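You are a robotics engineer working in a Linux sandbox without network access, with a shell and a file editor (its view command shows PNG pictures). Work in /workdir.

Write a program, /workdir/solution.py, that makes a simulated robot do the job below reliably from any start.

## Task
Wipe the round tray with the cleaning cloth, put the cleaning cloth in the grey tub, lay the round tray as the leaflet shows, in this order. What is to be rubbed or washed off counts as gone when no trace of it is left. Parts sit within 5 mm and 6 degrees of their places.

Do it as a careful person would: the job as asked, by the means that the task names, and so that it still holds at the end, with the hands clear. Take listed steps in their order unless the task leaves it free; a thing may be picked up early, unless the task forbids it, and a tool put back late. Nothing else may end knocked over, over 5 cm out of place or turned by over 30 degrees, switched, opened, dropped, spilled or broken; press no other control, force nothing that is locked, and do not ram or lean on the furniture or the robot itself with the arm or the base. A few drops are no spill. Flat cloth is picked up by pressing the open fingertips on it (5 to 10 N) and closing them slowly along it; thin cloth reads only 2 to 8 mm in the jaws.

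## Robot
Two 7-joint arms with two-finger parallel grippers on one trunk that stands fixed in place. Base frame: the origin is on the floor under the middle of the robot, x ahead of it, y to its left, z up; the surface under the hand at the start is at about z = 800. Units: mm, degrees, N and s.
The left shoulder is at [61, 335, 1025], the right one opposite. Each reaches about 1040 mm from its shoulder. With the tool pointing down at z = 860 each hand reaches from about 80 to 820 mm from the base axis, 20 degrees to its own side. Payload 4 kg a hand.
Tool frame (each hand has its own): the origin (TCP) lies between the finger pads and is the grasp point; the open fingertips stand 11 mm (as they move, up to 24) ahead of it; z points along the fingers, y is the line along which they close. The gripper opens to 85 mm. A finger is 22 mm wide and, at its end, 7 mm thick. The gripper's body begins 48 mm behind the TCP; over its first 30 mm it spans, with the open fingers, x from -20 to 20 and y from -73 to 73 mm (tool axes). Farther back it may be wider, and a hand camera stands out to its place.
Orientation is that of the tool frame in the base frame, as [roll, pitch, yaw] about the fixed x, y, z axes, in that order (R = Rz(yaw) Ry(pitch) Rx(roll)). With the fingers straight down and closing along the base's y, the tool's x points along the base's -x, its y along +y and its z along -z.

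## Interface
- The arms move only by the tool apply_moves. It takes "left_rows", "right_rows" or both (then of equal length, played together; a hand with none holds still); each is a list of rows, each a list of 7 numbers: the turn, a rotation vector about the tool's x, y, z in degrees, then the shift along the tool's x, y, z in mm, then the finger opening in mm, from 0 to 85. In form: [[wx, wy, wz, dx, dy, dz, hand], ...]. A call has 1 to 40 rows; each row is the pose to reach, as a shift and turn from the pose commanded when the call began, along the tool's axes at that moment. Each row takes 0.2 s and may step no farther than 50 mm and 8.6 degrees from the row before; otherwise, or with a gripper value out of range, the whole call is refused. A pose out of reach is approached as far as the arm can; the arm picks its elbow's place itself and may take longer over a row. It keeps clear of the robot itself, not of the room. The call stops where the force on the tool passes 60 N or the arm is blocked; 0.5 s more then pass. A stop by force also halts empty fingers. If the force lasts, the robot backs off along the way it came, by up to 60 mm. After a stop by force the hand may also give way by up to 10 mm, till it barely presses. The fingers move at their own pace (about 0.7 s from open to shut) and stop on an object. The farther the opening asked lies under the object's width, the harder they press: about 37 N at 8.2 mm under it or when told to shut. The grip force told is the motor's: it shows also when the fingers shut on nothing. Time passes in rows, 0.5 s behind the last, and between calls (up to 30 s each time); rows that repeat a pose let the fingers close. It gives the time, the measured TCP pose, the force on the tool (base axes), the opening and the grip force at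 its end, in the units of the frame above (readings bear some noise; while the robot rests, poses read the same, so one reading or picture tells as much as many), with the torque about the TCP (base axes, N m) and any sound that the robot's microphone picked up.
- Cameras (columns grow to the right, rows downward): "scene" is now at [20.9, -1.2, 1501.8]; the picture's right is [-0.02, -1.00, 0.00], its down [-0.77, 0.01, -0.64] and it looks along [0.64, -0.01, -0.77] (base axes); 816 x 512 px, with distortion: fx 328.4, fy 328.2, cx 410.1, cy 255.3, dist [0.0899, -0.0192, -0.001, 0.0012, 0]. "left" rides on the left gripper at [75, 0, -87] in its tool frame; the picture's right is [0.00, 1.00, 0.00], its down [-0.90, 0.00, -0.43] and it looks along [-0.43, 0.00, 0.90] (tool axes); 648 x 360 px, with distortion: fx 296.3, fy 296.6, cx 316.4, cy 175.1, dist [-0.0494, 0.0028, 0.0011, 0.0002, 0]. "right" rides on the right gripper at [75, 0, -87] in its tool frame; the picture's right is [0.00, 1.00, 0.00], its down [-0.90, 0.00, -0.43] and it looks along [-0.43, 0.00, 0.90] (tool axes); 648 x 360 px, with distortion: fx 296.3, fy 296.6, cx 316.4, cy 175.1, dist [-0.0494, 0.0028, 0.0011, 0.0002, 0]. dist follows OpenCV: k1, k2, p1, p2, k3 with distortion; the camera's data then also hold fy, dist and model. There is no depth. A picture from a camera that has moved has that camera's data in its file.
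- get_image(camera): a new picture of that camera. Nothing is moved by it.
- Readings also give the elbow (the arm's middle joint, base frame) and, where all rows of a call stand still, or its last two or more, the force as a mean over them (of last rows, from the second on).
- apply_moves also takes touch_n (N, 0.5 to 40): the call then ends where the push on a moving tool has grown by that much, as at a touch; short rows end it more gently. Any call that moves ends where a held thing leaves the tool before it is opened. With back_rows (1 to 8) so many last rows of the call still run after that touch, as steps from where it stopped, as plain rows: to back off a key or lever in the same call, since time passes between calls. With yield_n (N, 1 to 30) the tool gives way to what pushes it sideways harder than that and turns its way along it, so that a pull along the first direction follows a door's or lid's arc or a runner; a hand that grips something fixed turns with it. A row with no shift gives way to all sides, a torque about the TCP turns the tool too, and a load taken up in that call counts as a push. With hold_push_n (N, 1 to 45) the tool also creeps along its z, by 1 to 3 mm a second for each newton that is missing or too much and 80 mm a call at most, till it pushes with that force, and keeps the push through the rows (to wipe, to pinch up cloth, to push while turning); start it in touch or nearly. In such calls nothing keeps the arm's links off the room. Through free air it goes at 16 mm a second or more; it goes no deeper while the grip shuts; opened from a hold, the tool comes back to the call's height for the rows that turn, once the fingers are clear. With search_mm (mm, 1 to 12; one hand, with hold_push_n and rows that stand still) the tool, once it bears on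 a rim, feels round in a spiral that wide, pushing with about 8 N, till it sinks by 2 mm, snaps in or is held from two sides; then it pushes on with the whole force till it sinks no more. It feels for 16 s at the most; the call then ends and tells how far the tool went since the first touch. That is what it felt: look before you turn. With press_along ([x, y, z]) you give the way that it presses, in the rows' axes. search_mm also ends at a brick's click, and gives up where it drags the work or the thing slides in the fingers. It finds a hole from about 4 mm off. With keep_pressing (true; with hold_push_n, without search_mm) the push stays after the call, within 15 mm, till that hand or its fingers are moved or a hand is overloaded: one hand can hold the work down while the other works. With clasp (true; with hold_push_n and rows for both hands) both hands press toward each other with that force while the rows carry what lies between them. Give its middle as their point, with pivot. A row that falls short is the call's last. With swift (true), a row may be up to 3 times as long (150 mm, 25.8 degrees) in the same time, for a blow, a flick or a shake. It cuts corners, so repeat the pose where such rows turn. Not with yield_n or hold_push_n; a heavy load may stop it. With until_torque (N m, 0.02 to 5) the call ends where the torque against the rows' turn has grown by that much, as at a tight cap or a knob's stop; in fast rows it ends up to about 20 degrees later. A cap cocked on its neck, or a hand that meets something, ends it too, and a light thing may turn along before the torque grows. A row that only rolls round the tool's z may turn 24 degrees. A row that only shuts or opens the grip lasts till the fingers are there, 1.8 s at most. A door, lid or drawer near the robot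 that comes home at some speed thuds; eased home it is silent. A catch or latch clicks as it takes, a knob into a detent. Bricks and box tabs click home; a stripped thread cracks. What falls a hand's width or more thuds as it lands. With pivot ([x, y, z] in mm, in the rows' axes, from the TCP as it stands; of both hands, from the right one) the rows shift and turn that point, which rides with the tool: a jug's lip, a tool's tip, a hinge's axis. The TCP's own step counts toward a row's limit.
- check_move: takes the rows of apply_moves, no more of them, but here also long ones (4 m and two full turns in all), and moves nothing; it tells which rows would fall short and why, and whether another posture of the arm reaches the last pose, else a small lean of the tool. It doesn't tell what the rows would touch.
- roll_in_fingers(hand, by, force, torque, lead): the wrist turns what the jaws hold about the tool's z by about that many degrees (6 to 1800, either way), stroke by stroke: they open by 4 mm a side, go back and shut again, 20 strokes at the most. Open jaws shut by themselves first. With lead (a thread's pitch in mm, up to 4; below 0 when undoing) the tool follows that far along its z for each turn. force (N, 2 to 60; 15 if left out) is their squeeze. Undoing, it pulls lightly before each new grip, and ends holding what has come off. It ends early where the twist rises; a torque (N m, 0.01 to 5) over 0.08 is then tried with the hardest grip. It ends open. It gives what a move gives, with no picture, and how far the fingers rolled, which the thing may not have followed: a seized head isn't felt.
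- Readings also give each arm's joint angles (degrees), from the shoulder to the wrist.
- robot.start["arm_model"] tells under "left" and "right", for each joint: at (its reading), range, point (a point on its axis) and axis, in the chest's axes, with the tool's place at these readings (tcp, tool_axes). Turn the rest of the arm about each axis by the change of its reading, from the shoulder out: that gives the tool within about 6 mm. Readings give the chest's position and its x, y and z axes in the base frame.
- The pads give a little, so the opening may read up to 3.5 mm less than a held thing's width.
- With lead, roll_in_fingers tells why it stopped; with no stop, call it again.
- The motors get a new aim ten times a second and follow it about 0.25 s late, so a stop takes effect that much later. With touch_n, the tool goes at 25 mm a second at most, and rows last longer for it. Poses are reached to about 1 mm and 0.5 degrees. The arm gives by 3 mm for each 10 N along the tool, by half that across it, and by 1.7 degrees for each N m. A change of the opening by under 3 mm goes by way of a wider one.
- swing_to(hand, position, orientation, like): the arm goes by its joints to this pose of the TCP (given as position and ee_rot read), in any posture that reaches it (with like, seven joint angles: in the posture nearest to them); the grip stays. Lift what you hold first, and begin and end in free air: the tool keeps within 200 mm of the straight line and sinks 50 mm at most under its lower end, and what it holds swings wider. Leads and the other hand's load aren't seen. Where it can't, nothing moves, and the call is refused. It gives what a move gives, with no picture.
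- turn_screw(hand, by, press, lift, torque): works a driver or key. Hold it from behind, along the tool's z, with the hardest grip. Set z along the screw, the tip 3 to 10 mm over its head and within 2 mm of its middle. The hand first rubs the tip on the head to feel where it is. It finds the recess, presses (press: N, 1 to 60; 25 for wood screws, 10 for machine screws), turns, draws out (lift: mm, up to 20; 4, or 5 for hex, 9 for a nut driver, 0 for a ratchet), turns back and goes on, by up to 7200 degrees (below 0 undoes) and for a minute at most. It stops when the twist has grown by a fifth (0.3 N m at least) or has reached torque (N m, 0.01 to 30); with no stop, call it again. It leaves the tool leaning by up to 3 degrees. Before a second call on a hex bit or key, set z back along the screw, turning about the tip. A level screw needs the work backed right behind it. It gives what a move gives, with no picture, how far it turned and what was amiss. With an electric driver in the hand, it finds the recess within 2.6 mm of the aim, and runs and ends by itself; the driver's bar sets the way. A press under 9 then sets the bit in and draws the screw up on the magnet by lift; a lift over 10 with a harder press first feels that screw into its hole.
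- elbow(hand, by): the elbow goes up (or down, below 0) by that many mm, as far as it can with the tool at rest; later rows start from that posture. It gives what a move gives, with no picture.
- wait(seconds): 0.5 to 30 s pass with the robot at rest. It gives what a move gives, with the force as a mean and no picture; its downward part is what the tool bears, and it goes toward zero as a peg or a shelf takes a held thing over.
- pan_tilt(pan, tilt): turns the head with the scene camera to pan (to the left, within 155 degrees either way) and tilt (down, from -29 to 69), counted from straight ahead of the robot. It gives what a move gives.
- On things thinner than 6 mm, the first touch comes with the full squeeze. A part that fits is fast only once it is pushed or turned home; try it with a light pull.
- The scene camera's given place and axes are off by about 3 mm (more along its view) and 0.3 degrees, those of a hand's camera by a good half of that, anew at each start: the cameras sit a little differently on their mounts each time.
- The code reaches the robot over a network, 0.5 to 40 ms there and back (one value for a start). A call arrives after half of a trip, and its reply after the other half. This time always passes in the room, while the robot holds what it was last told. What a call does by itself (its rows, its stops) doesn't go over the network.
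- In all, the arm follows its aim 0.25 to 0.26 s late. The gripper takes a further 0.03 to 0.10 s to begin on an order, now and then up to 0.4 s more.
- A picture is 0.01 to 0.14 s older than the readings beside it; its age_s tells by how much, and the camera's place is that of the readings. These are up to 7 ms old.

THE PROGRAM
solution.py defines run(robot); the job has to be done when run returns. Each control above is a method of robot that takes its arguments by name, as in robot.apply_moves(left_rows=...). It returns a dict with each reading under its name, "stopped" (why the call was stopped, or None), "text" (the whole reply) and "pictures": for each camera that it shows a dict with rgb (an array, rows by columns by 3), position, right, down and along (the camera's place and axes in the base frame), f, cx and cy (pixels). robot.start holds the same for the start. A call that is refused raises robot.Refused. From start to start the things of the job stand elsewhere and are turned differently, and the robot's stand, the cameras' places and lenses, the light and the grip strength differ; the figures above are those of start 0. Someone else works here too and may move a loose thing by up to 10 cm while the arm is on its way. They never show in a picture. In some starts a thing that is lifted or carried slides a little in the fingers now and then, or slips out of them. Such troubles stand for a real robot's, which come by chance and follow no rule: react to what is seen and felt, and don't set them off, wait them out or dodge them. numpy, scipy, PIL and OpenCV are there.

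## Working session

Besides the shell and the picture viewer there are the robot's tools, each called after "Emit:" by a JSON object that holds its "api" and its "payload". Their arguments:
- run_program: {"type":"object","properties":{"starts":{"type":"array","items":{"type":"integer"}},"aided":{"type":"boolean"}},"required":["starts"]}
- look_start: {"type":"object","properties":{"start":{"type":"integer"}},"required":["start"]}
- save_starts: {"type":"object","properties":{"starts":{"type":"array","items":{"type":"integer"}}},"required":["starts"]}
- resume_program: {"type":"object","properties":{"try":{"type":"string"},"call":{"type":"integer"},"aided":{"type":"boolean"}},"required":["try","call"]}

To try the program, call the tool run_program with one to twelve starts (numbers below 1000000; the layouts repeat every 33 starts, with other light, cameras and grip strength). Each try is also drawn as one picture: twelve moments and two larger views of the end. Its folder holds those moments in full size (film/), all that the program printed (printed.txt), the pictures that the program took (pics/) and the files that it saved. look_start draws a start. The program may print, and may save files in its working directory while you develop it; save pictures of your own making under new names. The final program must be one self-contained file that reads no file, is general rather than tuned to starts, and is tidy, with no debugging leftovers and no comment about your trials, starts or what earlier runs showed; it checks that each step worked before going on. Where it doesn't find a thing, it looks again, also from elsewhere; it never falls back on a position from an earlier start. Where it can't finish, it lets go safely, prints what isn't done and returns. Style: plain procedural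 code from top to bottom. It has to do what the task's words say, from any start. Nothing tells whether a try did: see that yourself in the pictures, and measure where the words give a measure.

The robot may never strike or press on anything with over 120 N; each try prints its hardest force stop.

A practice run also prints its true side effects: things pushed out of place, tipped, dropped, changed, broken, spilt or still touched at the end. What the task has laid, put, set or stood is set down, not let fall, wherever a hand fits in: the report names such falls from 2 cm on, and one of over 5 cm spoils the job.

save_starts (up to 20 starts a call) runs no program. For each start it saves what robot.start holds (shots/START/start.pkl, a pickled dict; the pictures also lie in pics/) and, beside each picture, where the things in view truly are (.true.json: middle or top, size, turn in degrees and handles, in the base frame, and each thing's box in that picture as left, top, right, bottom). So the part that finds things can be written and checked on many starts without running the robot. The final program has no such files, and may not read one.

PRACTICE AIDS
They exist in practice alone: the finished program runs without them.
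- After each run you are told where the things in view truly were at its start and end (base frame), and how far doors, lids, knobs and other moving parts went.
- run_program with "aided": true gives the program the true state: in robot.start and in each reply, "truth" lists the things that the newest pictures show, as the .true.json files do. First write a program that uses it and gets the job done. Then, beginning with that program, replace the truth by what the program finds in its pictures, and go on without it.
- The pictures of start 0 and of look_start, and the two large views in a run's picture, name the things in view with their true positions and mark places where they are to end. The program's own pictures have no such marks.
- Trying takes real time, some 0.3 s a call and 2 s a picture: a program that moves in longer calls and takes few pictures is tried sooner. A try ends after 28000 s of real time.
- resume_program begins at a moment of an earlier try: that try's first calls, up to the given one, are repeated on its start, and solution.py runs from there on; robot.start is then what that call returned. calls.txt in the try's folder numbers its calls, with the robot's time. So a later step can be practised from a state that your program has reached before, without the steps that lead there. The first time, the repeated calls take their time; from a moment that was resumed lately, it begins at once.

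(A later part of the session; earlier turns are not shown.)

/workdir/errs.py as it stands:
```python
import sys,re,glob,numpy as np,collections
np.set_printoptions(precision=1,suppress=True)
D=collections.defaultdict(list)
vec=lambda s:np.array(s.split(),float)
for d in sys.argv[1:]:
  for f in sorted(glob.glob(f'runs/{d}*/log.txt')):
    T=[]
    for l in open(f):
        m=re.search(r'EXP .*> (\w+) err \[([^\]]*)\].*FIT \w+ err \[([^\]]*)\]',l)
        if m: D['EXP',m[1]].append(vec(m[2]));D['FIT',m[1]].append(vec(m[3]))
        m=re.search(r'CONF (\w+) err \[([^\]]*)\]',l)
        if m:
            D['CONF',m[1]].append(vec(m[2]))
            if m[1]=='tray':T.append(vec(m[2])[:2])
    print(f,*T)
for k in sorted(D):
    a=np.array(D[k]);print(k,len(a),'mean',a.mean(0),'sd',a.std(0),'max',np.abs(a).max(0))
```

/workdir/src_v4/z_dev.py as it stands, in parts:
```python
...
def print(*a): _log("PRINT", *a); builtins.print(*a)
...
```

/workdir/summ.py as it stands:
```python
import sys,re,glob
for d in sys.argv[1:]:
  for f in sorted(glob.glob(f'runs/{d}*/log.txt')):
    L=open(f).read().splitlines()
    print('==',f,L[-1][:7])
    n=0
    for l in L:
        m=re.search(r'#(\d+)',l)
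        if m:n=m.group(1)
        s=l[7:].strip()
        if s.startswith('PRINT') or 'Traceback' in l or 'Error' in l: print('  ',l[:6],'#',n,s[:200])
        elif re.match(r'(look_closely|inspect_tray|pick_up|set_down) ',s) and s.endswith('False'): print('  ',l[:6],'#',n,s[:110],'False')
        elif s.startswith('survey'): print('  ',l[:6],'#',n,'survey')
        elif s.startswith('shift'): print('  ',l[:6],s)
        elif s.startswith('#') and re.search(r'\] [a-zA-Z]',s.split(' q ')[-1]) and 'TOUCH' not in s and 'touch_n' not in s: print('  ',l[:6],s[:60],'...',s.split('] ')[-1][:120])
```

```bash
cd /workdir && python summ.py 018 && python errs.py 018 | tail -25 && grep -h SEAT runs/018*/log.txt | awk '{$1="";print}' | sort | column -c 200 | head -70
```

```text
== runs/018_start298/log.txt  482.7 
      7.0 #2 swing_to left [329.7, 640.2, 1119.8] [-68.9, 6.1, -9.0, 8 ... None
     16.2 #4 swing_to right [469.9, -470.1, 1080.0] [-21.1, 16.7, -2.8 ... None
     24.1 #9 swing_to right [469.6, -470.4, 1080.3] [-21.3, 16.8, -3.0 ... None
     26.5 #12 swing_to left [322.8, 539.3, 1094.0] [-58.7, -5.6, -6.2, ... None
     32.6 #15 swing_to right [322.6, 104.3, 1093.7] [71.5, 21.3, 4.3,  ... None
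     32.6 # 16 survey
     57.2 shift [ 1.2 -1.4 -0.7]
    150.4 #66 swing_to right [322.2, 105.5, 1093.8] [71.0, 21.3, 3.4,  ... None
    197.7 #92 swing_to right [322.8, 105.9, 1093.5] [70.8, 21.3, 3.1,  ... None
    242.3 #117 swing_to right [322.1, 106.4, 1094.3] [71.8, 21.3, 4.3, ... None
    280.2 #141 swing_to right [322.7, 106.4, 1094.8] [71.6, 21.4, 4.4, ... None
    323.6 #166 swing_to right [322.3, 106.1, 1093.1] [70.9, 21.3, 3.1, ... None
    368.6 #192 swing_to right [322.3, 106.3, 1094.2] [71.4, 21.4, 3.7, ... None
    409.2 #218 swing_to right [322.5, 106.6, 1093.5] [72.2, 21.5, 5.1, ... None
    443.1 #241 swing_to right [321.8, 106.4, 1093.8] [71.6, 21.4, 3.8, ... None
    482.7 #266 swing_to right [469.0, -469.9, 1080.0] [-18.5, 16.7, 0. ... None
== runs/018_start300/log.txt  560.9 
      7.5 #2 swing_to left [329.4, 640.5, 1119.5] [-62.6, 5.8, -1.8, 8 ... None
     16.3 #4 swing_to right [469.8, -469.8, 1079.9] [-17.7, 16.8, 1.6, ... None
     23.3 #9 swing_to right [469.6, -470.8, 1080.4] [-19.9, 16.7, -1.0 ... None
     26.4 #12 swing_to left [321.8, 539.3, 1094.2] [-57.9, -5.8, -5.2, ... None
     31.1 #15 swing_to right [321.7, -43.3, 1093.8] [38.0, 4.1, -23.5, ... None
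     31.1 # 16 survey
     56.8 shift [0.1 1.8 0.4]
    150.3 #66 swing_to right [321.9, -45.3, 1094.1] [33.9, 3.8, -27.1, ... None
    156.7 #71 swing_to left [330.0, 640.5, 1119.6] [-60.5, 5.9, 0.6, 8 ... None
    160.5 #73 swing_to right [469.8, -469.8, 1080.4] [-21.1, 16.8, -2. ... None
    162.6 #76 swing_to left [322.4, 539.5, 1094.3] [-55.5, -5.7, -3.3, ... None
    167.2 #79 swing_to right [322.0, -44.3, 1093.9] [35.0, 4.1, -26.5, ... None
    169.8 # 82 survey
    192.8 #84 swing_to right [322.2, -44.9, 1094.0] [42.1, 3.3, -18.6, ... None
    199.4 # 90 pick_up <plan right <jar [514.3  52.5 800. ] y0.0 s0.84>->[ 642.1 -300.2  805. ] w54 take[514.3  52.5 846.3  3 False
    220.0 #104 swing_to left [330.1, 640.1, 1119.6] [-64.6, 6.0, -4.2, ... None
    223.2 #106 swing_to right [469.9, -470.3, 1080.4] [-18.5, 16.6, 1. ... None
    225.3 #109 swing_to left [322.1, 539.3, 1093.6] [-60.1, -5.7, -7.2 ... None
    229.9 #112 swing_to right [321.5, -45.5, 1094.2] [38.6, 3.7, -22.4 ... None
    232.7 # 115 survey
    255.6 #117 swing_to right [321.8, -45.2, 1094.2] [40.0, 3.5, -20.5 ... None
    290.6 #138 swing_to right [322.1, -45.0, 1093.9] [36.6, 3.9, -24.6 ... None
    333.1 #160 swing_to right [321.4, -44.9, 1093.7] [41.5, 3.4, -19.0 ... None
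    372.2 #182 swing_to right [322.1, -45.4, 1094.3] [42.6, 3.3, -17.7 ... None
    412.5 #204 swing_to right [322.5, -45.0, 1094.4] [34.1, 3.9, -27.1 ... None
    457.7 #229 swing_to right [321.8, -45.0, 1094.2] [32.7, 3.9, -28.5 ... None
    492.9 #250 swing_to right [321.6, -44.9, 1094.1] [33.9, 3.9, -27.5 ... None
    524.6 #271 swing_to right [322.0, -45.0, 1093.7] [33.3, 3.9, -27.8 ... None
    560.9 #295 swing_to right [469.9, -470.8, 1080.0] [-20.3, 16.7, -1 ... None
== runs/018_start303/log.txt  531.2 
      8.1 #2 swing_to left [330.5, 639.8, 1120.4] [-60.0, 5.9, 0.8, 89 ... None
     17.4 #4 swing_to right [469.9, -469.5, 1080.1] [-19.8, 16.9, -1.1 ... None
     25.3 #9 swing_to right [470.2, -470.2, 1080.6] [-20.0, 16.8, -1.4 ... None
     29.3 #12 swing_to left [372.7, 540.1, 1094.4] [-50.5, -0.6, -6.1, ... None
     34.3 #15 swing_to right [372.0, 6.5, 1094.0] [57.6, 12.3, 0.7, 86 ... None
     34.3 # 16 survey
     58.3 shift [ 1.5  0.2 -2.8]
    152.6 #66 swing_to right [371.8, 5.8, 1094.4] [58.0, 12.1, 1.5, 86 ... None
    191.4 #90 swing_to right [371.8, 6.0, 1094.3] [56.7, 12.2, -0.4, 8 ... None
    232.8 #115 swing_to right [372.5, 6.0, 1093.2] [56.5, 12.2, -0.4,  ... None
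    282.9 #143 swing_to right [470.8, -470.1, 1080.1] [-19.4, 16.9, -0 ... None
    292.3 shift [ 0.7  2.3 -4.8]
    336.3 #176 swing_to left [330.5, 639.9, 1119.0] [-60.1, 5.9, 0.8,  ... None
    342.1 #178 swing_to right [372.6, 6.0, 1093.9] [62.9, 12.3, 7.5, 8 ... None
    377.8 #198 swing_to right [372.2, 6.6, 1094.5] [60.7, 12.2, 4.8, 8 ... None
    419.9 #221 swing_to right [372.0, 5.9, 1093.9] [56.9, 12.2, 0.1, 8 ... None
    459.0 #243 swing_to right [372.4, 5.7, 1093.6] [56.2, 12.1, -0.9,  ... None
    492.2 #264 swing_to right [371.7, 6.6, 1094.2] [57.3, 12.2, 0.0, 8 ... None
    531.2 #289 swing_to right [469.9, -469.7, 1081.0] [-19.6, 16.7, -0 ... None
== runs/018_start304/log.txt  500.0 
      7.6 #2 swing_to left [330.2, 640.3, 1119.8] [-60.6, 5.9, 0.1, 89 ... None
     16.2 #4 swing_to right [469.7, -470.1, 1080.1] [-19.9, 16.6, -0.8 ... None
     24.2 #9 swing_to right [469.7, -469.8, 1080.1] [-20.1, 16.8, -1.2 ... None
     26.9 #12 swing_to left [324.1, 539.3, 1093.8] [-55.4, -5.5, -3.8, ... None
     32.3 #15 swing_to right [323.3, 55.3, 1094.5] [68.2, 14.8, 2.6, 8 ... None
     32.3 # 16 survey
     55.6 shift [-0.5 -1.2  1.4]
    145.0 #66 swing_to right [323.4, 56.1, 1094.1] [67.6, 15.0, 1.8, 8 ... None
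    183.7 #87 swing_to right [323.4, 55.6, 1094.3] [69.3, 14.9, 4.2, 8 ... None
    217.1 #107 swing_to right [323.5, 55.3, 1094.3] [68.9, 14.8, 3.7,  ... None
    254.2 #127 swing_to right [323.3, 55.3, 1093.8] [68.9, 14.8, 3.6,  ... None
    296.5 #150 swing_to right [323.0, 56.2, 1094.3] [68.9, 14.9, 3.4,  ... None
    341.0 #176 swing_to right [323.2, 55.2, 1094.0] [68.7, 14.8, 3.1,  ... None
    377.1 #198 swing_to right [323.2, 55.5, 1094.2] [68.1, 14.9, 2.4,  ... None
    397.6 #213 r n21 [596.7  40.8 940.6] w 45.3 f [ 0.9 -1.  -0.5] q [ ... stopped in row 10 (right hand): the held thing left the tool
    397.6 # 213 set_down <plan right <beaker [510.5 167.6 800. ] y0.0 s0.34>->[744.7 -97.7 810. ] w57.6 take[511.4 167.9 883.6 False
    425.1 #227 swing_to right [323.6, 56.1, 1094.4] [68.4, 14.9, 3.1,  ... None
    462.4 #252 swing_to right [323.2, 55.2, 1093.8] [68.2, 14.8, 2.8,  ... None
    500.0 #276 swing_to right [469.7, -470.3, 1079.8] [-19.5, 16.7, -0 ... None
== runs/018_start305/log.txt  611.3 
      7.6 #2 swing_to left [330.0, 640.0, 1119.9] [-61.8, 5.8, -1.1, 8 ... None
     16.7 #4 swing_to right [469.8, -470.6, 1079.6] [-20.2, 16.8, -1.4 ... None
     35.3 #9 swing_to right [470.0, -471.1, 1079.7] [-20.4, 16.9, -1.7 ... None
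     37.7 #12 swing_to left [321.3, 539.9, 1094.1] [-57.1, -5.7, -4.6, ... None
     43.1 #15 swing_to right [321.2, 55.8, 1093.9] [68.2, 14.9, 2.1, 8 ... None
     43.1 # 16 survey
     72.9 shift [0.1 1.1 1.1]
    164.9 #66 swing_to right [321.4, 55.2, 1093.9] [68.9, 14.7, 3.3, 8 ... None
    200.7 #88 swing_to right [322.3, 55.6, 1094.1] [67.7, 14.9, 1.6, 8 ... None
    239.2 #111 swing_to right [321.9, 55.2, 1094.0] [68.0, 14.7, 2.1,  ... None
    277.1 #134 swing_to right [470.9, -469.8, 1079.6] [-18.0, 16.7, 1. ... None
    287.6 shift [-2.4 -0.4  1.3]
    323.4 #161 swing_to left [329.5, 640.3, 1120.0] [-60.4, 5.7, 0.8,  ... None
    329.3 #163 swing_to right [322.2, 55.1, 1094.1] [68.7, 14.8, 3.2,  ... None
    370.1 #184 swing_to right [321.4, 55.3, 1093.6] [68.6, 14.7, 2.8,  ... None
    412.4 #208 swing_to right [321.3, 54.8, 1093.9] [68.5, 14.7, 2.8,  ... None
    446.4 #230 swing_to right [322.0, 54.9, 1093.6] [67.7, 14.7, 1.8,  ... None
    492.0 # 261 set_down <plan right <beaker [393.7 334.9 800. ] y0.0 s0.59>->[742.5 -99.6 810. ] w57.6 take[393.3 334.9 883.3 False
    531.0 #279 swing_to right [321.4, 55.6, 1094.3] [67.7, 14.8, 1.8,  ... None
    573.8 #306 swing_to right [321.1, 55.6, 1094.4] [68.3, 14.8, 2.6,  ... None
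    611.3 #329 swing_to right [469.8, -470.2, 1080.5] [-19.0, 16.8, 0. ... None
== runs/018_start307/log.txt  539.1 
      7.8 #2 swing_to left [329.9, 640.1, 1119.8] [-62.3, 5.9, -1.8, 8 ... None
     17.2 #4 swing_to right [469.8, -470.0, 1079.9] [-20.4, 16.9, -1.7 ... None
     39.0 #9 swing_to right [469.8, -469.5, 1079.5] [-20.3, 16.7, -1.9 ... None
     41.3 #12 swing_to left [322.6, 539.5, 1094.5] [-57.8, -5.7, -5.2, ... None
     47.4 #15 swing_to right [323.3, 6.8, 1094.1] [65.4, 9.1, 2.6, 90. ... None
     72.6 #18 swing_to left [329.8, 640.1, 1120.4] [-60.6, 5.9, 0.5, 8 ... None
     78.8 #20 swing_to right [470.4, -469.5, 1079.8] [-19.3, 16.8, -0. ... None
     80.9 #23 swing_to left [282.1, 539.9, 1094.0] [-63.7, -8.9, -3.4, ... None
     86.3 #26 swing_to right [282.5, -83.7, 1093.9] [44.1, -4.2, -16.8 ... None
     89.6 # 29 survey
    116.8 shift [0.4 1.1 0. ]
    207.8 #79 swing_to right [322.8, 6.2, 1094.0] [65.7, 8.7, 3.0, 90. ... None
    251.1 #105 swing_to right [323.1, 5.9, 1094.2] [67.5, 8.8, 5.0, 90 ... None
    293.1 #130 swing_to right [322.3, 5.6, 1093.8] [65.9, 8.8, 3.2, 90 ... None
    336.9 #155 swing_to right [322.7, 6.5, 1093.9] [67.3, 8.9, 4.5, 90 ... None
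    378.3 #177 swing_to right [323.1, 5.7, 1094.5] [64.4, 8.8, 1.5, 90 ... None
    420.4 #202 swing_to right [323.0, 5.2, 1094.3] [68.0, 8.8, 5.7, 90 ... None
    456.2 #223 swing_to right [322.6, 6.0, 1093.9] [66.3, 8.8, 3.5, 90 ... None
    489.3 #245 swing_to right [323.7, 5.2, 1093.4] [67.1, 8.7, 4.8, 91 ... None
    539.1 #275 swing_to right [470.2, -469.7, 1080.2] [-19.3, 16.9, -0 ... None
== runs/018_start309/log.txt  555.2 
      7.4 #2 swing_to left [329.6, 640.5, 1120.1] [-61.2, 5.8, -0.4, 8 ... None
     16.8 #4 swing_to right [469.6, -470.3, 1080.1] [-20.9, 16.8, -2.5 ... None
     24.9 #9 swing_to right [469.7, -470.1, 1080.0] [-20.8, 16.8, -2.5 ... None
     27.4 #12 swing_to left [321.3, 539.4, 1094.1] [-56.4, -5.8, -4.0, ... None
     32.9 #15 swing_to right [321.3, 54.6, 1094.3] [68.8, 14.7, 3.2, 8 ... None
     32.9 # 16 survey
     56.1 shift [ 1.4  1.  -1.8]
    147.4 #66 swing_to right [322.0, 55.1, 1094.5] [68.8, 14.6, 3.4, 8 ... None
    186.1 #88 swing_to right [322.0, 54.4, 1094.2] [68.6, 14.7, 3.2, 8 ... None
    226.9 #114 swing_to right [322.5, 55.1, 1093.8] [68.6, 14.8, 3.0,  ... None
    237.1 # 120 pick_up <plan right <coaster [338.6  79.6 804. ] y0.0 s0.65>->[742.2 -99.3 805. ] w62.6 take[336.7  78.8 825.5 False
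    261.2 #135 swing_to left [330.6, 640.1, 1120.0] [-58.9, 5.8, 2.0,  ... None
    264.5 #137 swing_to right [469.6, -470.2, 1080.5] [-19.5, 16.6, -0 ... None
    267.3 #140 swing_to left [322.3, 539.8, 1094.1] [-53.9, -5.7, -2.0 ... None
    272.7 #143 swing_to right [322.6, 54.8, 1093.8] [67.6, 14.8, 1.7,  ... None
    275.4 # 146 survey
    299.2 #148 swing_to right [323.2, 55.4, 1093.9] [68.6, 14.9, 3.2,  ... None
    332.9 #169 swing_to right [321.8, 55.0, 1094.1] [69.8, 14.7, 4.7,  ... None
    373.4 #191 swing_to right [322.2, 54.8, 1093.9] [69.2, 14.8, 3.6,  ... None
    419.6 #219 swing_to right [322.1, 54.7, 1093.9] [68.4, 14.6, 2.7,  ... None
    452.4 #239 swing_to right [322.0, 55.1, 1094.1] [68.0, 14.8, 2.4,  ... None
    475.4 shift [0. 0. 0.]
    480.8 #258 swing_to right [469.8, -470.6, 1080.2] [-19.0, 16.8, 0. ... None
    513.1 #278 swing_to left [330.1, 640.0, 1120.9] [-61.2, 5.9, -0.4, ... None
    519.2 #280 swing_to right [322.5, 54.5, 1094.1] [68.9, 14.9, 3.4,  ... None
    555.2 #303 swing_to right [470.1, -470.5, 1080.2] [-19.7, 16.7, -0 ... None
== runs/018_start310/log.txt  467.8 
      8.3 #2 swing_to left [330.9, 639.4, 1119.5] [-62.1, 5.8, -1.5, 8 ... None
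     17.3 #4 swing_to right [470.1, -469.7, 1080.1] [-21.1, 16.9, -3.0 ... None
     24.8 #9 swing_to right [469.8, -470.2, 1080.4] [-21.0, 16.7, -3.0 ... None
     28.3 #12 swing_to left [370.7, 539.8, 1094.1] [-52.9, -1.0, -8.1, ... None
     33.3 #15 swing_to right [369.9, 5.3, 1094.2] [57.7, 11.9, 0.6, 86 ... None
     33.3 # 16 survey
     56.8 shift [ 1.9  0.1 -1.8]
    145.4 #66 swing_to right [371.0, 5.7, 1094.6] [57.5, 11.9, 0.4, 86 ... None
    181.6 #88 swing_to right [371.2, 5.9, 1094.2] [57.5, 12.0, 0.5, 86 ... None
    222.2 #110 swing_to right [371.9, 5.2, 1093.9] [57.2, 12.0, 0.2, 8 ... None
    263.3 #134 swing_to right [372.1, 5.7, 1094.3] [56.9, 12.0, -0.1,  ... None
    304.9 #154 swing_to right [371.7, 5.7, 1094.5] [56.8, 12.0, 0.0, 8 ... None
    347.7 #177 swing_to right [372.0, 6.6, 1094.0] [56.4, 12.2, -0.8,  ... None
    379.6 #196 swing_to right [371.7, 6.0, 1093.9] [58.5, 12.2, 1.8, 8 ... None
    419.8 #220 swing_to right [371.7, 6.1, 1093.8] [57.6, 12.2, 0.7, 8 ... None
    467.8 #249 swing_to right [470.5, -469.8, 1080.4] [-19.1, 16.7, 0. ... None
== runs/018_start311/log.txt 1101.2 
      8.2 #2 swing_to left [330.3, 640.2, 1120.3] [-59.7, 5.8, 1.1, 89 ... None
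     17.7 #4 swing_to right [469.9, -470.4, 1080.0] [-18.4, 16.9, 1.1, ... None
     25.9 #9 swing_to right [469.0, -470.5, 1080.2] [-20.5, 16.6, -2.1 ... None
     28.6 #12 swing_to left [320.2, 540.0, 1094.6] [-55.1, -5.7, -2.5, ... None
     34.0 #15 swing_to right [319.4, 107.7, 1093.6] [71.1, 21.6, 2.9,  ... None
     34.0 # 16 survey
     57.4 shift [0.1 1.7 3.6]
    150.0 #66 swing_to right [321.8, 106.9, 1094.4] [72.8, 21.3, 6.0,  ... None
    158.2 # 72 pick_up <plan right <jar [430.8 306.  804. ] y0.0 s0.82>->[ 641.7 -148.4  805. ] w54 take[430.2 305.3 852.4  4 False
    177.0 #86 swing_to left [330.0, 640.0, 1120.0] [-63.6, 6.1, -3.1,  ... None
    180.3 #88 swing_to right [470.1, -470.6, 1080.7] [-18.9, 16.7, 0.3 ... None
    182.5 #91 swing_to left [321.5, 539.5, 1094.0] [-59.1, -5.9, -6.4, ... None
    187.9 #94 swing_to right [321.4, 106.8, 1094.1] [71.6, 21.6, 3.8,  ... None
    190.6 # 97 survey
    218.9 #99 swing_to right [321.8, 106.2, 1093.6] [72.0, 21.5, 4.7,  ... None
    256.6 #121 swing_to right [321.3, 106.6, 1094.6] [71.9, 21.4, 4.4, ... None
    298.2 #142 swing_to right [321.8, 107.0, 1094.5] [72.4, 21.4, 5.4, ... None
    347.9 #169 swing_to right [469.8, -470.1, 1079.7] [-20.1, 16.6, -1 ... None
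    358.1 shift [-0.1  0.2  1.2]
    377.7 #185 l n24 [424.4 298.  865.2] w 44.4 f [ 1.1 -1.  -0.3] q [ ... stopped in row 11 (left hand): the held thing left the tool
    377.7 # 185 set_down <plan left <dish [454.2 463.6 800. ] y-52.3 s0.80>->[344.4  87.8 804. ] w56 take[451.7 467.  824.6 -5 False
    403.2 #198 swing_to left [329.9, 640.1, 1119.9] [-60.9, 5.8, -0.2, ... None
    410.4 #202 swing_to right [469.4, -470.2, 1080.1] [-20.4, 16.7, -2 ... None
    431.9 # 214 pick_up <plan left <dish [431.9 378.5 809.5] y-49.8 s0.88 lean[-12.2   0.1] UPSET>->[345.3  88.3 804. ] w4 tak False
    445.4 # 225 look_closely <dish [471.3 411.7 846.6] y-42.2 s0.94 lean[49.6 61.7] UPSET> => False False
    455.7 #227 swing_to left [329.9, 639.9, 1120.1] [-64.0, 5.8, -3.4, ... None
    462.9 #231 swing_to right [469.9, -470.4, 1080.0] [-21.0, 16.7, -2 ... None
    464.9 #234 swing_to left [322.0, 539.5, 1094.2] [-59.5, -5.7, -6.7 ... None
    471.8 #237 swing_to right [321.9, 106.8, 1094.2] [71.8, 21.3, 4.4, ... None
    497.4 #242 swing_to left [330.4, 640.1, 1119.8] [-62.0, 5.9, -1.2, ... None
    501.1 #244 swing_to right [469.7, -469.4, 1080.4] [-19.4, 16.6, -0 ... None
    503.2 #247 swing_to left [281.7, 540.3, 1094.0] [-61.0, -9.0, -1.2 ... None
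    509.4 #250 swing_to right [282.1, 16.3, 1094.1] [71.8, 8.0, 2.2, 9 ... None
    512.8 # 253 survey
    535.4 #255 swing_to right [321.1, 106.6, 1094.2] [72.5, 21.5, 5.4, ... None
    541.4 # 262 look_closely <dish [ 349.7 -139.9  804. ] y-175.6 s0.49> => False False
    549.5 #264 swing_to left [330.1, 640.6, 1119.9] [-60.1, 5.9, 1.0,  ... None
    554.1 #266 swing_to right [469.9, -470.2, 1079.2] [-19.3, 16.8, -0 ... None
    556.1 #269 swing_to left [321.8, 539.4, 1094.4] [-55.2, -5.8, -2.9 ... None
    563.0 #272 swing_to right [321.8, 106.7, 1094.3] [72.1, 21.3, 4.9, ... None
    584.5 #277 swing_to left [329.7, 639.7, 1119.7] [-64.6, 6.0, -4.1, ... None
    587.8 #279 swing_to right [469.8, -470.7, 1080.4] [-19.7, 16.8, -0 ... None
    589.9 #282 swing_to left [281.7, 540.2, 1094.3] [-63.8, -8.9, -3.5 ... None
    595.4 #285 swing_to right [281.3, 16.8, 1094.5] [69.9, 8.0, 0.2, 9 ... None
    598.1 # 288 survey
    615.9 #290 swing_to right [470.0, -470.0, 1080.4] [-19.3, 16.7, -0 ... None
    638.9 # 303 set_down <plan left <dish [438.2 371.  810.6] y-49.5 s0.87 lean[-13.9   0.1] UPSET>->[344.3  88.6 804. ] w4 ta False
    664.2 #316 swing_to left [329.8, 639.9, 1119.6] [-63.4, 6.0, -3.0, ... None
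    671.2 #320 swing_to right [469.8, -470.4, 1080.3] [-19.7, 16.7, -0 ... None
    692.6 # 332 pick_up <plan left <dish [438.6 371.2 810.4] y-50.3 s0.87 lean[-13.6   0.2] UPSET>->[345.8  87.8 804. ] w4 tak False
    716.6 #345 swing_to left [329.6, 640.4, 1119.4] [-63.3, 6.0, -2.6, ... None
    723.9 #349 swing_to right [470.4, -470.5, 1080.4] [-19.9, 16.8, -1 ... None
    725.9 #352 swing_to left [321.5, 539.3, 1094.0] [-58.7, -5.7, -5.9 ... None
    731.4 #355 swing_to right [321.3, 106.9, 1093.8] [71.6, 21.5, 4.1, ... None
    734.1 # 358 survey
    749.8 #360 swing_to right [469.6, -470.3, 1079.5] [-19.5, 16.6, -0 ... None
    790.9 #384 swing_to left [330.1, 640.0, 1120.2] [-64.7, 6.0, -4.3, ... None
    796.4 #386 swing_to right [321.3, 106.6, 1093.9] [71.9, 21.4, 4.6, ... None
    816.0 #398 r n13 [463.  -23.6 899. ] w 0.1 f [ 0.6 -0.3 -0.7] q [  ... stopped in row 3 (right hand): the held thing left the tool
    816.0 # 398 set_down <plan right <dish [344.6  90.5 804. ] y-86.9 s0.85>->[641.7 -53.4 805. ] w4 take[343.2 128.  833.9    False
    842.8 #412 swing_to right [321.9, 106.5, 1094.1] [71.3, 21.4, 3.7, ... None
    879.2 #433 swing_to right [321.8, 107.0, 1093.6] [72.0, 21.4, 4.7, ... None
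    921.3 #459 swing_to right [322.0, 106.4, 1093.5] [71.0, 21.5, 3.3, ... None
    954.9 #480 swing_to right [321.9, 106.6, 1094.1] [71.0, 21.5, 3.3, ... None
    986.5 #499 swing_to right [321.6, 106.8, 1094.0] [72.1, 21.3, 4.9, ... None
   1025.6 # 528 set_down <plan right <soap [362.6 272.5 804. ] y105.3 s0.82>->[641.6 -53.1 810. ] w40 take[362.7 269.8 839.3 1 False
   1060.2 #546 swing_to right [322.2, 106.4, 1094.1] [71.5, 21.5, 4.0, ... None
   1101.2 #570 swing_to right [470.5, -469.8, 1080.0] [-19.9, 16.7, -1 ... None
== runs/018_start317/log.txt  475.5 
      7.8 #2 swing_to left [329.6, 640.6, 1119.7] [-59.5, 5.9, 1.6, 89 ... None
     16.8 #4 swing_to right [469.9, -469.9, 1080.4] [-20.1, 17.0, -1.4 ... None
     25.3 #9 swing_to right [469.9, -469.9, 1079.8] [-20.3, 16.9, -1.8 ... None
     27.6 #12 swing_to left [321.4, 540.2, 1094.1] [-54.4, -5.6, -2.3, ... None
     33.2 #15 swing_to right [321.1, 57.3, 1094.0] [68.4, 15.0, 2.4, 8 ... None
     33.2 # 16 survey
     56.6 shift [ 0.4  1.1 -0.3]
    150.4 #66 swing_to right [322.0, 56.3, 1094.4] [68.0, 14.9, 2.3, 8 ... None
    187.9 #88 swing_to right [321.8, 56.6, 1093.8] [67.6, 15.1, 1.5, 8 ... None
    229.4 #109 swing_to right [322.0, 56.2, 1094.6] [67.4, 14.9, 1.1,  ... None
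    270.1 #132 swing_to right [322.0, 55.6, 1094.4] [69.1, 14.8, 3.7,  ... None
    317.3 #158 swing_to right [322.3, 56.0, 1094.2] [69.4, 15.1, 3.8,  ... None
    361.2 #183 swing_to right [322.0, 55.9, 1094.0] [68.1, 14.8, 2.4,  ... None
    394.2 #203 swing_to right [321.8, 56.1, 1093.9] [68.3, 14.8, 2.6,  ... None
    431.3 #229 swing_to right [321.6, 55.8, 1094.3] [68.4, 14.7, 2.4,  ... None
    475.5 #257 swing_to right [469.3, -470.3, 1079.6] [-19.6, 16.7, -0 ... None
== runs/018_start323/log.txt  480.1 
      7.5 #2 swing_to left [329.7, 640.3, 1119.5] [-62.8, 5.9, -2.2, 8 ... None
     16.3 #4 swing_to right [470.1, -470.3, 1079.5] [-20.1, 16.9, -1.5 ... None
     42.0 #9 swing_to right [469.1, -470.7, 1080.1] [-20.4, 16.5, -1.8 ... None
     44.2 #12 swing_to left [321.2, 539.4, 1093.8] [-58.2, -5.8, -5.6, ... None
     50.3 #15 swing_to right [321.4, 56.8, 1093.1] [67.8, 15.1, 1.7, 8 ... None
     50.3 # 16 survey
     79.8 shift [-0.6  2.1  1.5]
    170.6 #66 swing_to right [320.5, 55.7, 1094.3] [68.3, 14.7, 2.3, 8 ... None
    208.4 #88 swing_to right [321.1, 55.9, 1093.9] [68.7, 14.7, 2.6, 8 ... None
    248.0 #113 swing_to right [321.0, 55.8, 1094.3] [70.0, 14.8, 4.6,  ... None
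    285.2 #134 swing_to right [321.6, 55.6, 1093.1] [68.5, 14.8, 2.7,  ... None
    328.9 #158 swing_to right [321.5, 55.5, 1093.6] [69.2, 14.8, 3.7,  ... None
    371.0 #181 swing_to right [321.2, 55.7, 1093.6] [69.2, 14.8, 3.6,  ... None
    411.2 #207 swing_to right [321.1, 55.8, 1094.1] [68.1, 14.8, 2.3,  ... None
    444.1 #229 swing_to right [321.4, 55.7, 1094.7] [69.3, 14.7, 3.7,  ... None
    480.1 #252 swing_to right [469.9, -469.8, 1079.5] [-19.4, 16.7, -0 ... None
== runs/018_start329/log.txt  537.7 
      7.6 #2 swing_to left [330.0, 640.6, 1120.2] [-60.8, 5.9, 0.0, 89 ... None
     16.6 #4 swing_to right [470.2, -469.7, 1079.8] [-19.6, 17.0, -0.9 ... None
     44.0 #9 swing_to right [469.8, -470.1, 1080.3] [-20.1, 16.9, -1.4 ... None
     47.0 #12 swing_to left [323.4, 539.5, 1093.9] [-55.8, -5.5, -3.9, ... None
     52.5 #15 swing_to right [323.2, 106.7, 1093.9] [72.1, 21.5, 5.1,  ... None
     52.5 # 16 survey
     81.0 shift [-1.2 -0.3 -0.7]
    174.2 #66 swing_to right [321.6, 106.1, 1094.5] [73.0, 21.2, 6.1,  ... None
    214.3 #87 swing_to right [322.0, 106.3, 1093.5] [72.4, 21.3, 5.4,  ... None
    241.7 #102 r n17 [398.1 140.6 871.9] w 0.0 f [ 1.  -0.6  0.3] q [  ... stopped in row 9 (right hand): the held thing left the tool
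    241.7 # 102 set_down <plan right <coaster [320.5  32.1 804. ] y0.0 s0.83>->[ 742.  -139.8  805. ] w5.5 take[318.4  60.5 83 False
    271.8 #117 swing_to right [321.9, 106.1, 1094.1] [72.3, 21.2, 5.0, ... None
    312.2 #139 swing_to right [322.1, 106.5, 1093.9] [71.3, 21.3, 4.0, ... None
    350.0 #161 swing_to right [321.6, 105.7, 1094.6] [72.1, 21.3, 4.9, ... None
    394.8 #187 swing_to right [322.1, 106.0, 1094.3] [72.3, 21.2, 5.1, ... None
    440.1 #212 swing_to right [322.4, 105.9, 1093.4] [70.9, 21.2, 3.2, ... None
    472.3 #232 swing_to right [322.2, 106.1, 1094.2] [71.9, 21.3, 4.9, ... None
    504.1 #251 swing_to right [322.2, 106.4, 1093.8] [71.7, 21.4, 4.2, ... None
    537.7 #274 swing_to right [470.2, -470.8, 1079.9] [-19.5, 16.7, -0 ... None
runs/018_start310/log.txt [-2.   0.3] [-0.3  0.2] [-0.6  1.5] [-0.6 -0.6] [-0.2 -0.1] [-0.9  1. ] [-0.2  0.7] [-0.7  0.1] [0. 0.] [0.9 0.9] [-0.8  1.3] [-1.1  0.3] [-0.3 -0.2] [-0.8  0.8] [-0.7  0.9] [-1.1  0.8]
runs/018_start311/log.txt [-2.4  2.4] [-0.3  1.8] [-0.1  2.4] [-0.9 -0.3] [-0.5  0.2] [-0.4  1.6] [0.2 1.6] [0.1 1.3] [-0.5  0.6] [0.1 0.8] [-0.2  1.8] [-0.3  1.4] [-0.1  1.8] [0.2 1.6] [0.2 1.8] [-0.   1.4] [-0.8  1.6] [-0.7  0.9] [0.2 0.7] [-0.6  1.8] [-0.2  1.8] [-0.5  2. ] [-0.5  1.8]
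runs/018_start317/log.txt [-0.5  1.9] [0.2 0.7] [-0.1  1.7] [-0.3 -0.2] [ 0.  -0.1] [-0.   1.7] [0.  1.1] [0.  0.3] [0.3 0. ] [0.6 1.5] [-0.5  1.2] [-0.4  0.4] [0.1 0.2] [0.3 1.1] [-0.4  1.1] [-0.6  0.8]
runs/018_start323/log.txt [-1.1  2.2] [-0.6  0.4] [-1.1  1.8] [-1.1 -0.8] [-0.5 -1.1] [-0.8  0.4] [-0.7  0.8] [-1.1 -0.2] [-0.2  0.1] [-0.5  1.1] [-1.2  0.8] [-0.8  0.2] [-0.5 -0. ] [-1.2  1.2] [-1.3  0.7] [-0.9  0.9]
runs/018_start329/log.txt [1.6 1.1] [0.6 1.3] [0.2 2. ] [-0.2 -0.4] [-0.1  0.1] [0.2 2. ] [0.5 1.5] [-0.5  0.5] [0.3 1.2] [0.6 0.3] [0.3 1.4] [-0.5  1.8] [-0.4  1.1] [0.8 0.4] [-0.1  1.2] [-0.2  2. ] [0.2 1.5]
('CONF', 'beaker') 364 mean [-0.   0.2  0. ] sd [0.6 0.6 0. ] max [1.9 1.6 0. ]
('CONF', 'coaster') 271 mean [-0.2  0.5 -0.4] sd [0.6 0.7 0. ] max [1.7 1.9 0.4]
('CONF', 'dish') 202 mean [-0.1  0.7  0.3] sd [0.6 0.8 0.9] max [ 1.6  2.7 11.6]
('CONF', 'jar') 116 mean [-0.1  0.4  0. ] sd [0.5 0.7 0. ] max [1.5 2.  0. ]
('CONF', 'lid') 191 mean [-0.4  0.3  0.4] sd [0.8 0.9 0.1] max [4.5 2.3 0.5]
('CONF', 'soap') 281 mean [-0.2  0.6  0. ] sd [0.7 0.8 0. ] max [3.  2.4 0. ]
('CONF', 'tray') 204 mean [0.  0.6 0. ] sd [0.7 0.9 0. ] max [2.4 2.4 0. ]
('CONF', 'tub') 24 mean [0.  0.5 0.5] sd [0.6 0.7 0. ] max [1.8 1.6 0.5]
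('EXP', 'beaker') 32 mean [-0.   0.2 -1. ] sd [0.6 0.6 1.8] max [1.4 1.5 5.5]
('EXP', 'coaster') 25 mean [ 0.1 -0.2  0.1] sd [0.7 0.6 0.5] max [1.5 1.3 1.8]
('EXP', 'dish') 17 mean [0.1 0.  1. ] sd [0.6 1.2 2. ] max [1.3 4.3 5.6]
('EXP', 'jar') 15 mean [ 0.3 -0.1  1.2] sd [0.7 0.7 3.1] max [1.3 1.7 9.3]
('EXP', 'lid') 12 mean [-0.  -0.1 -0.1] sd [0.8 0.7 0.3] max [1.7 1.4 0.6]
('EXP', 'soap') 19 mean [-0.1 -0.3  1.6] sd [0.6 0.6 3.3] max [1.  1.2 8. ]
('FIT', 'beaker') 32 mean [-0.4 -0.2 -1. ] sd [0.9 1.3 1.8] max [2.3 3.1 5.5]
('FIT', 'coaster') 25 mean [-0.   0.   0.1] sd [0.5 0.5 0.5] max [1.2 1.  1.7]
('FIT', 'dish') 17 mean [-0.   0.5  0.4] sd [0.4 1.  1.5] max [0.9 3.7 5.5]
('FIT', 'jar') 15 mean [0.1 0.1 0.6] sd [0.7 0.6 2.3] max [1.6 1.4 9.1]
('FIT', 'lid') 12 mean [ 0.1 -0.  -0.1] sd [0.7 1.1 0.3] max [1.1 2.4 0.6]
('FIT', 'soap') 19 mean [-0.6 -0.5  1.6] sd [0.9 1.8 3.3] max [2.9 4.9 8. ]bash: column: command not found
```

View /workdir/runs/018_start311/film.png

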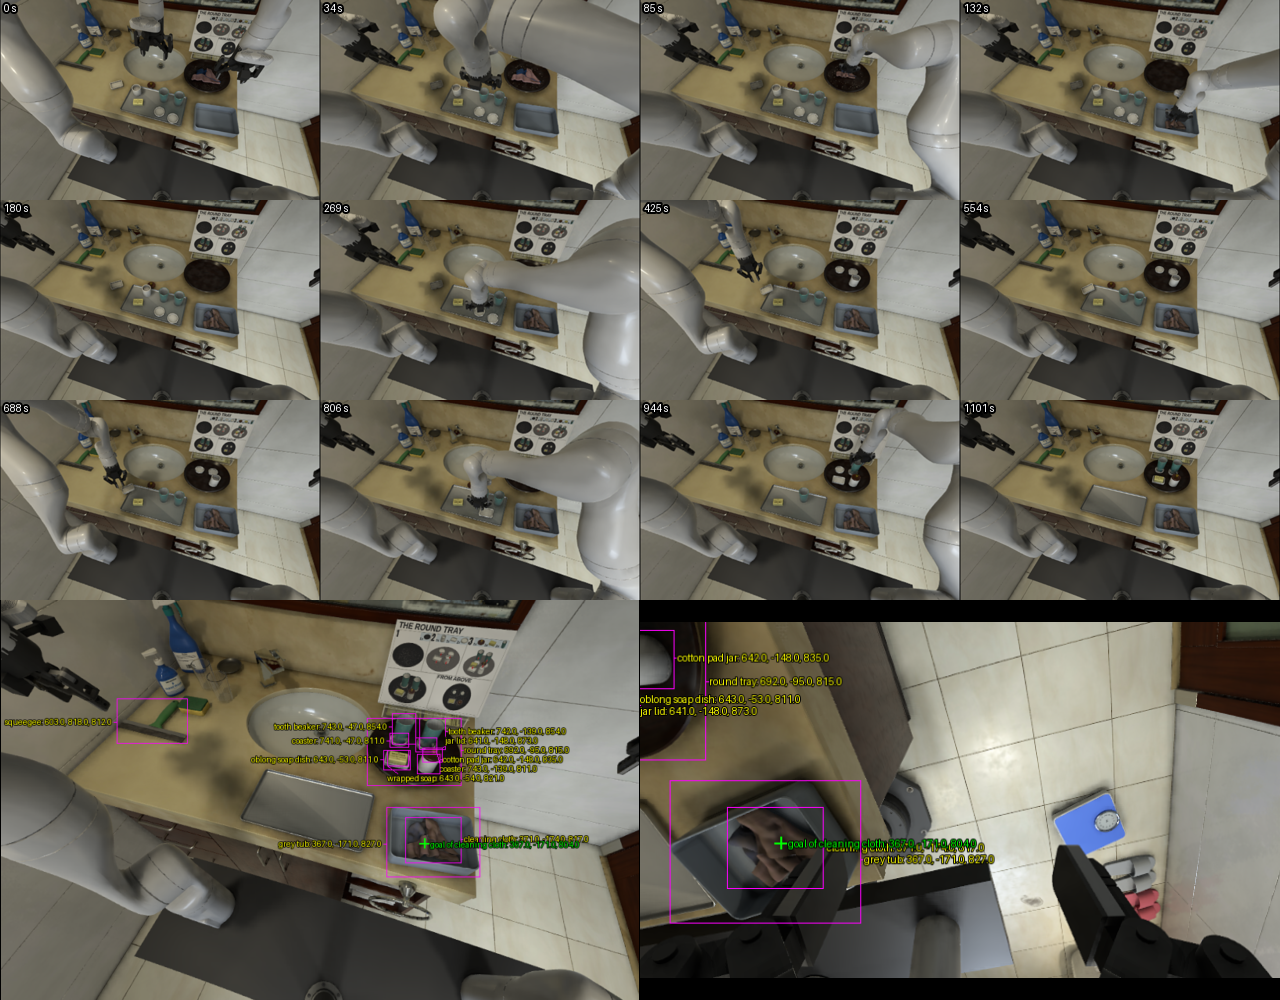

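```bash
cd /workdir && sed -i "s/and 'TOUCH' not in s and/and 'TOUCH' not in s and 'swing_to' not in s and/" summ.py && cat > lg.py <<'E'
import sys,re
f=f'runs/{sys.argv[1].replace("_","_start")}/log.txt'; a,b=float(sys.argv[2]),float(sys.argv[3]); w=int(sys.argv[4]) if len(sys.argv)>4 else 190
for l in open(f):
    try:t=float(l[:6])
    except: t=a
    if a<=t<=b and 'swing_to' not in l and not l[7:].startswith('confirm') and 'CONF' not in l: print(re.sub(r' q \[[^\]]*\]','',l.rstrip())[:w])
E
python lg.py 018_300 148 215; echo; python lg.py 018_309 226 245
```

```text
 [ 631.8 -223.2    0. ]
 [ 631.8 -221.2    0. ]
 ...
 [ 753.8 -245.2    0. ]
 [ 753.8 -243.2    0. ]
 [ 753.8 -241.2    0. ]] => [[ 681.3 -245.3  819.     0.    10. ] 85]
 150.3   #67 pic right
 150.3 all_there . => True
 153.3   #68 r n7 [468.7  15.1 940.7] w 84.8 f [ 0.4  0.4 -0.1]
 153.3   #69 pic right
 153.3 look_closely <jar [513.8  52.2 800. ] y0.0 s0.84> => True
 153.3 all_there . => False
 153.3 transfer <plan right <jar [513.8  52.2 800. ] y0.0 s0.84>->[ 642.1 -300.2  805. ] w54 take[513.3  54.7 846.3  36.    0. ] put[ 642.1 -300.2  851.3   -0.     0. ] c13.4 wide72> => Fals
 155.4   #70 l n1 [ 323.8  569.5 1094.3] w 85.2 f [ 0.1  0.9 -0.6]
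 158.0   #72 r n4 [ 469.4 -131.6 1041.3] w 84.8 f [-0.5 -0.4 -1. ]
 160.5   #74 pic scene
 161.3   #75 l n1 [ 327.6  608.7 1119.6] w 85.2 f [-0.1 -0.3 -0.7]
 162.6   #77 pic left
 163.9   #78 r n3 [ 424.9 -342.5 1078.5] w 84.8 f [ 0.  -0.3  0.2]
 167.2   #80 pic right
 169.8   #81 r n10 [ 630.9 -254.8 1027.2] w 84.8 f [-0.7 -0.3  0.1]
 169.8   #82 pic right
 169.8   TRUTH
 169.8 survey => None
 169.8   SURVEY <lid [441.6 116.3 804. ] y0.0 s0.88> <soap [339.6  63.8 804. ] y-90.6 s0.90> <beaker [432.6 -20.2 804. ] y0.0 s0.68> <beaker [ 431.1 -110.2  804. ] y0.0 s0.64> <dish [339.6 1
 169.8 plan_next [<jar [ 642.1 -300.2  805. ] y-90.0> <coaster [ 742.1 -291.2  805. ] y-90.0> <coaster [ 742.1 -199.2  805. ] y-90.0>] [<lid [441.6 116.3 804. ] y0.0 s0.88> <soap [339.6  63.
 189.5   #83 r n3 [ 537.  -191.7 1039.9] w 84.8 f [-0.3  0.   0.2]
 192.8   #85 pic right
 192.8 all_there . => True
 194.8   #86 r n7 [466.7  12.8 939.8] w 84.8 f [ 0.  -0.2  0.5]
 194.8   #87 pic right
 194.8 look_closely <jar [514.3  52.5 800. ] y0.0 s0.84> => True
 194.8 all_there . => True
 197.5   #88 r n4 [515.8  52.1 939.8] w 72.0 f [ 0.6 -0.2 -0.5]
 199.4   #89 r n1 touch_n=4 [514.5  52.5 905.9] w 72.0 f [ 0.3  0.1 -0.1]
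 199.4   #90 pic right
 199.4 pick_up <plan right <jar [514.3  52.5 800. ] y0.0 s0.84>->[ 642.1 -300.2  805. ] w54 take[514.3  52.5 846.3  36.    0. ] put[ 642.1 -300.2  851.3   -0.     0. ] c13.4 wide72> => False
 199.4 put_back right => None
 200.6   #91 r n3 [514.5  53.  906.1] w 72.0 f [0.  0.4 0.3]
 201.7   #92 r n3 [514.8  52.9 946.8] w 72.0 f [-0.5 -0.5  0.2]
 203.1   #93 r n4 [468.2  13.6 982.5] w 85.0 f [-0.8 -0.2  0. ]
 203.1   #94 pic right
 207.5   #95 r n3 [475.7  68.4 938. ] w 85.0 f [ 0.  -0.1 -0.7]
 207.5   #96 pic right
 208.7   #97 r n3 [484.5  -7.9 939.6] w 85.0 f [ 1.3 -0.5  0.3]
 208.7   #98 pic right
 210.1   #99 r n4 [406.3  82.4 940.2] w 85.0 f [-0.1  0.2 -0.6]
 210.1   #100 pic right
 210.1   LEAN <jar [520.3 107.8 800. ] y-0.0 s0.92> jar err [-0.7 -2.2  0. ] tilt 0 True
 210.1 measure_freely right <jar [520.3 107.8 800. ] y-0.0 s0.92> . => True
 210.1 look_closely <jar [520.3 107.8 800. ] y-0.0 s0.92> => True
 210.1   TRUTH jar[521.0, 110.0, 830.0]t0
 210.1 find_again right <jar [520.3 107.8 800. ] y-0.0 s0.92> [514.5  52.5 800. ] => True

 [ 630.4  -77.6    0. ]
 [ 630.4  -75.6    0. ]
 ...
 [ 754.4 -145.6    0. ]
 [ 754.4 -143.6    0. ]
 [ 754.4 -141.6    0. ]] => [[ 680.3 -146.   819.     0.    10. ] 85]
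 226.9   #115 pic right
 226.9 all_there . => True
 230.4   #116 r n9 [304.1  26.5 941.5] w 85.0 f [0.3 0.3 0.6]
 230.4   #117 pic right
 230.4 look_closely <coaster [338.6  79.6 804. ] y0.0 s0.65> => True
 230.4 all_there . => True
 233.4   #118 r n6 [337.4  79.9 938.8] w 81.2 f [0.4 0.2 0.5]
 237.1   #119 r n2 touch_n=4 [336.4  78.4 859.6] w 81.2 f [0.5 0.7 0. ]
 237.1   #120 pic right
 237.1 pick_up <plan right <coaster [338.6  79.6 804. ] y0.0 s0.65>->[742.2 -99.3 805. ] w62.6 take[336.7  78.8 825.5  24.    8. ] put[ 740.4 -100.1  826.5   24.     8. ] c8.5 wide80.6> => F
 237.1 put_back right => None
 238.2   #121 r n3 [336.5  78.7 860. ] w 81.2 f [ 0.1  0.  -0.8]
 239.3   #122 r n3 [336.4  79.  899.3] w 81.2 f [-0.1  0.1  0.2]
 240.2   #123 r n1 [336.5  78.1 940.8] w 81.2 f [ 0.4  0.  -0.5]
 241.9   #124 r n6 [303.2  29.2 982.4] w 85.1 f [ 0.1  0.2 -0.2]
 241.9   #125 pic right
```

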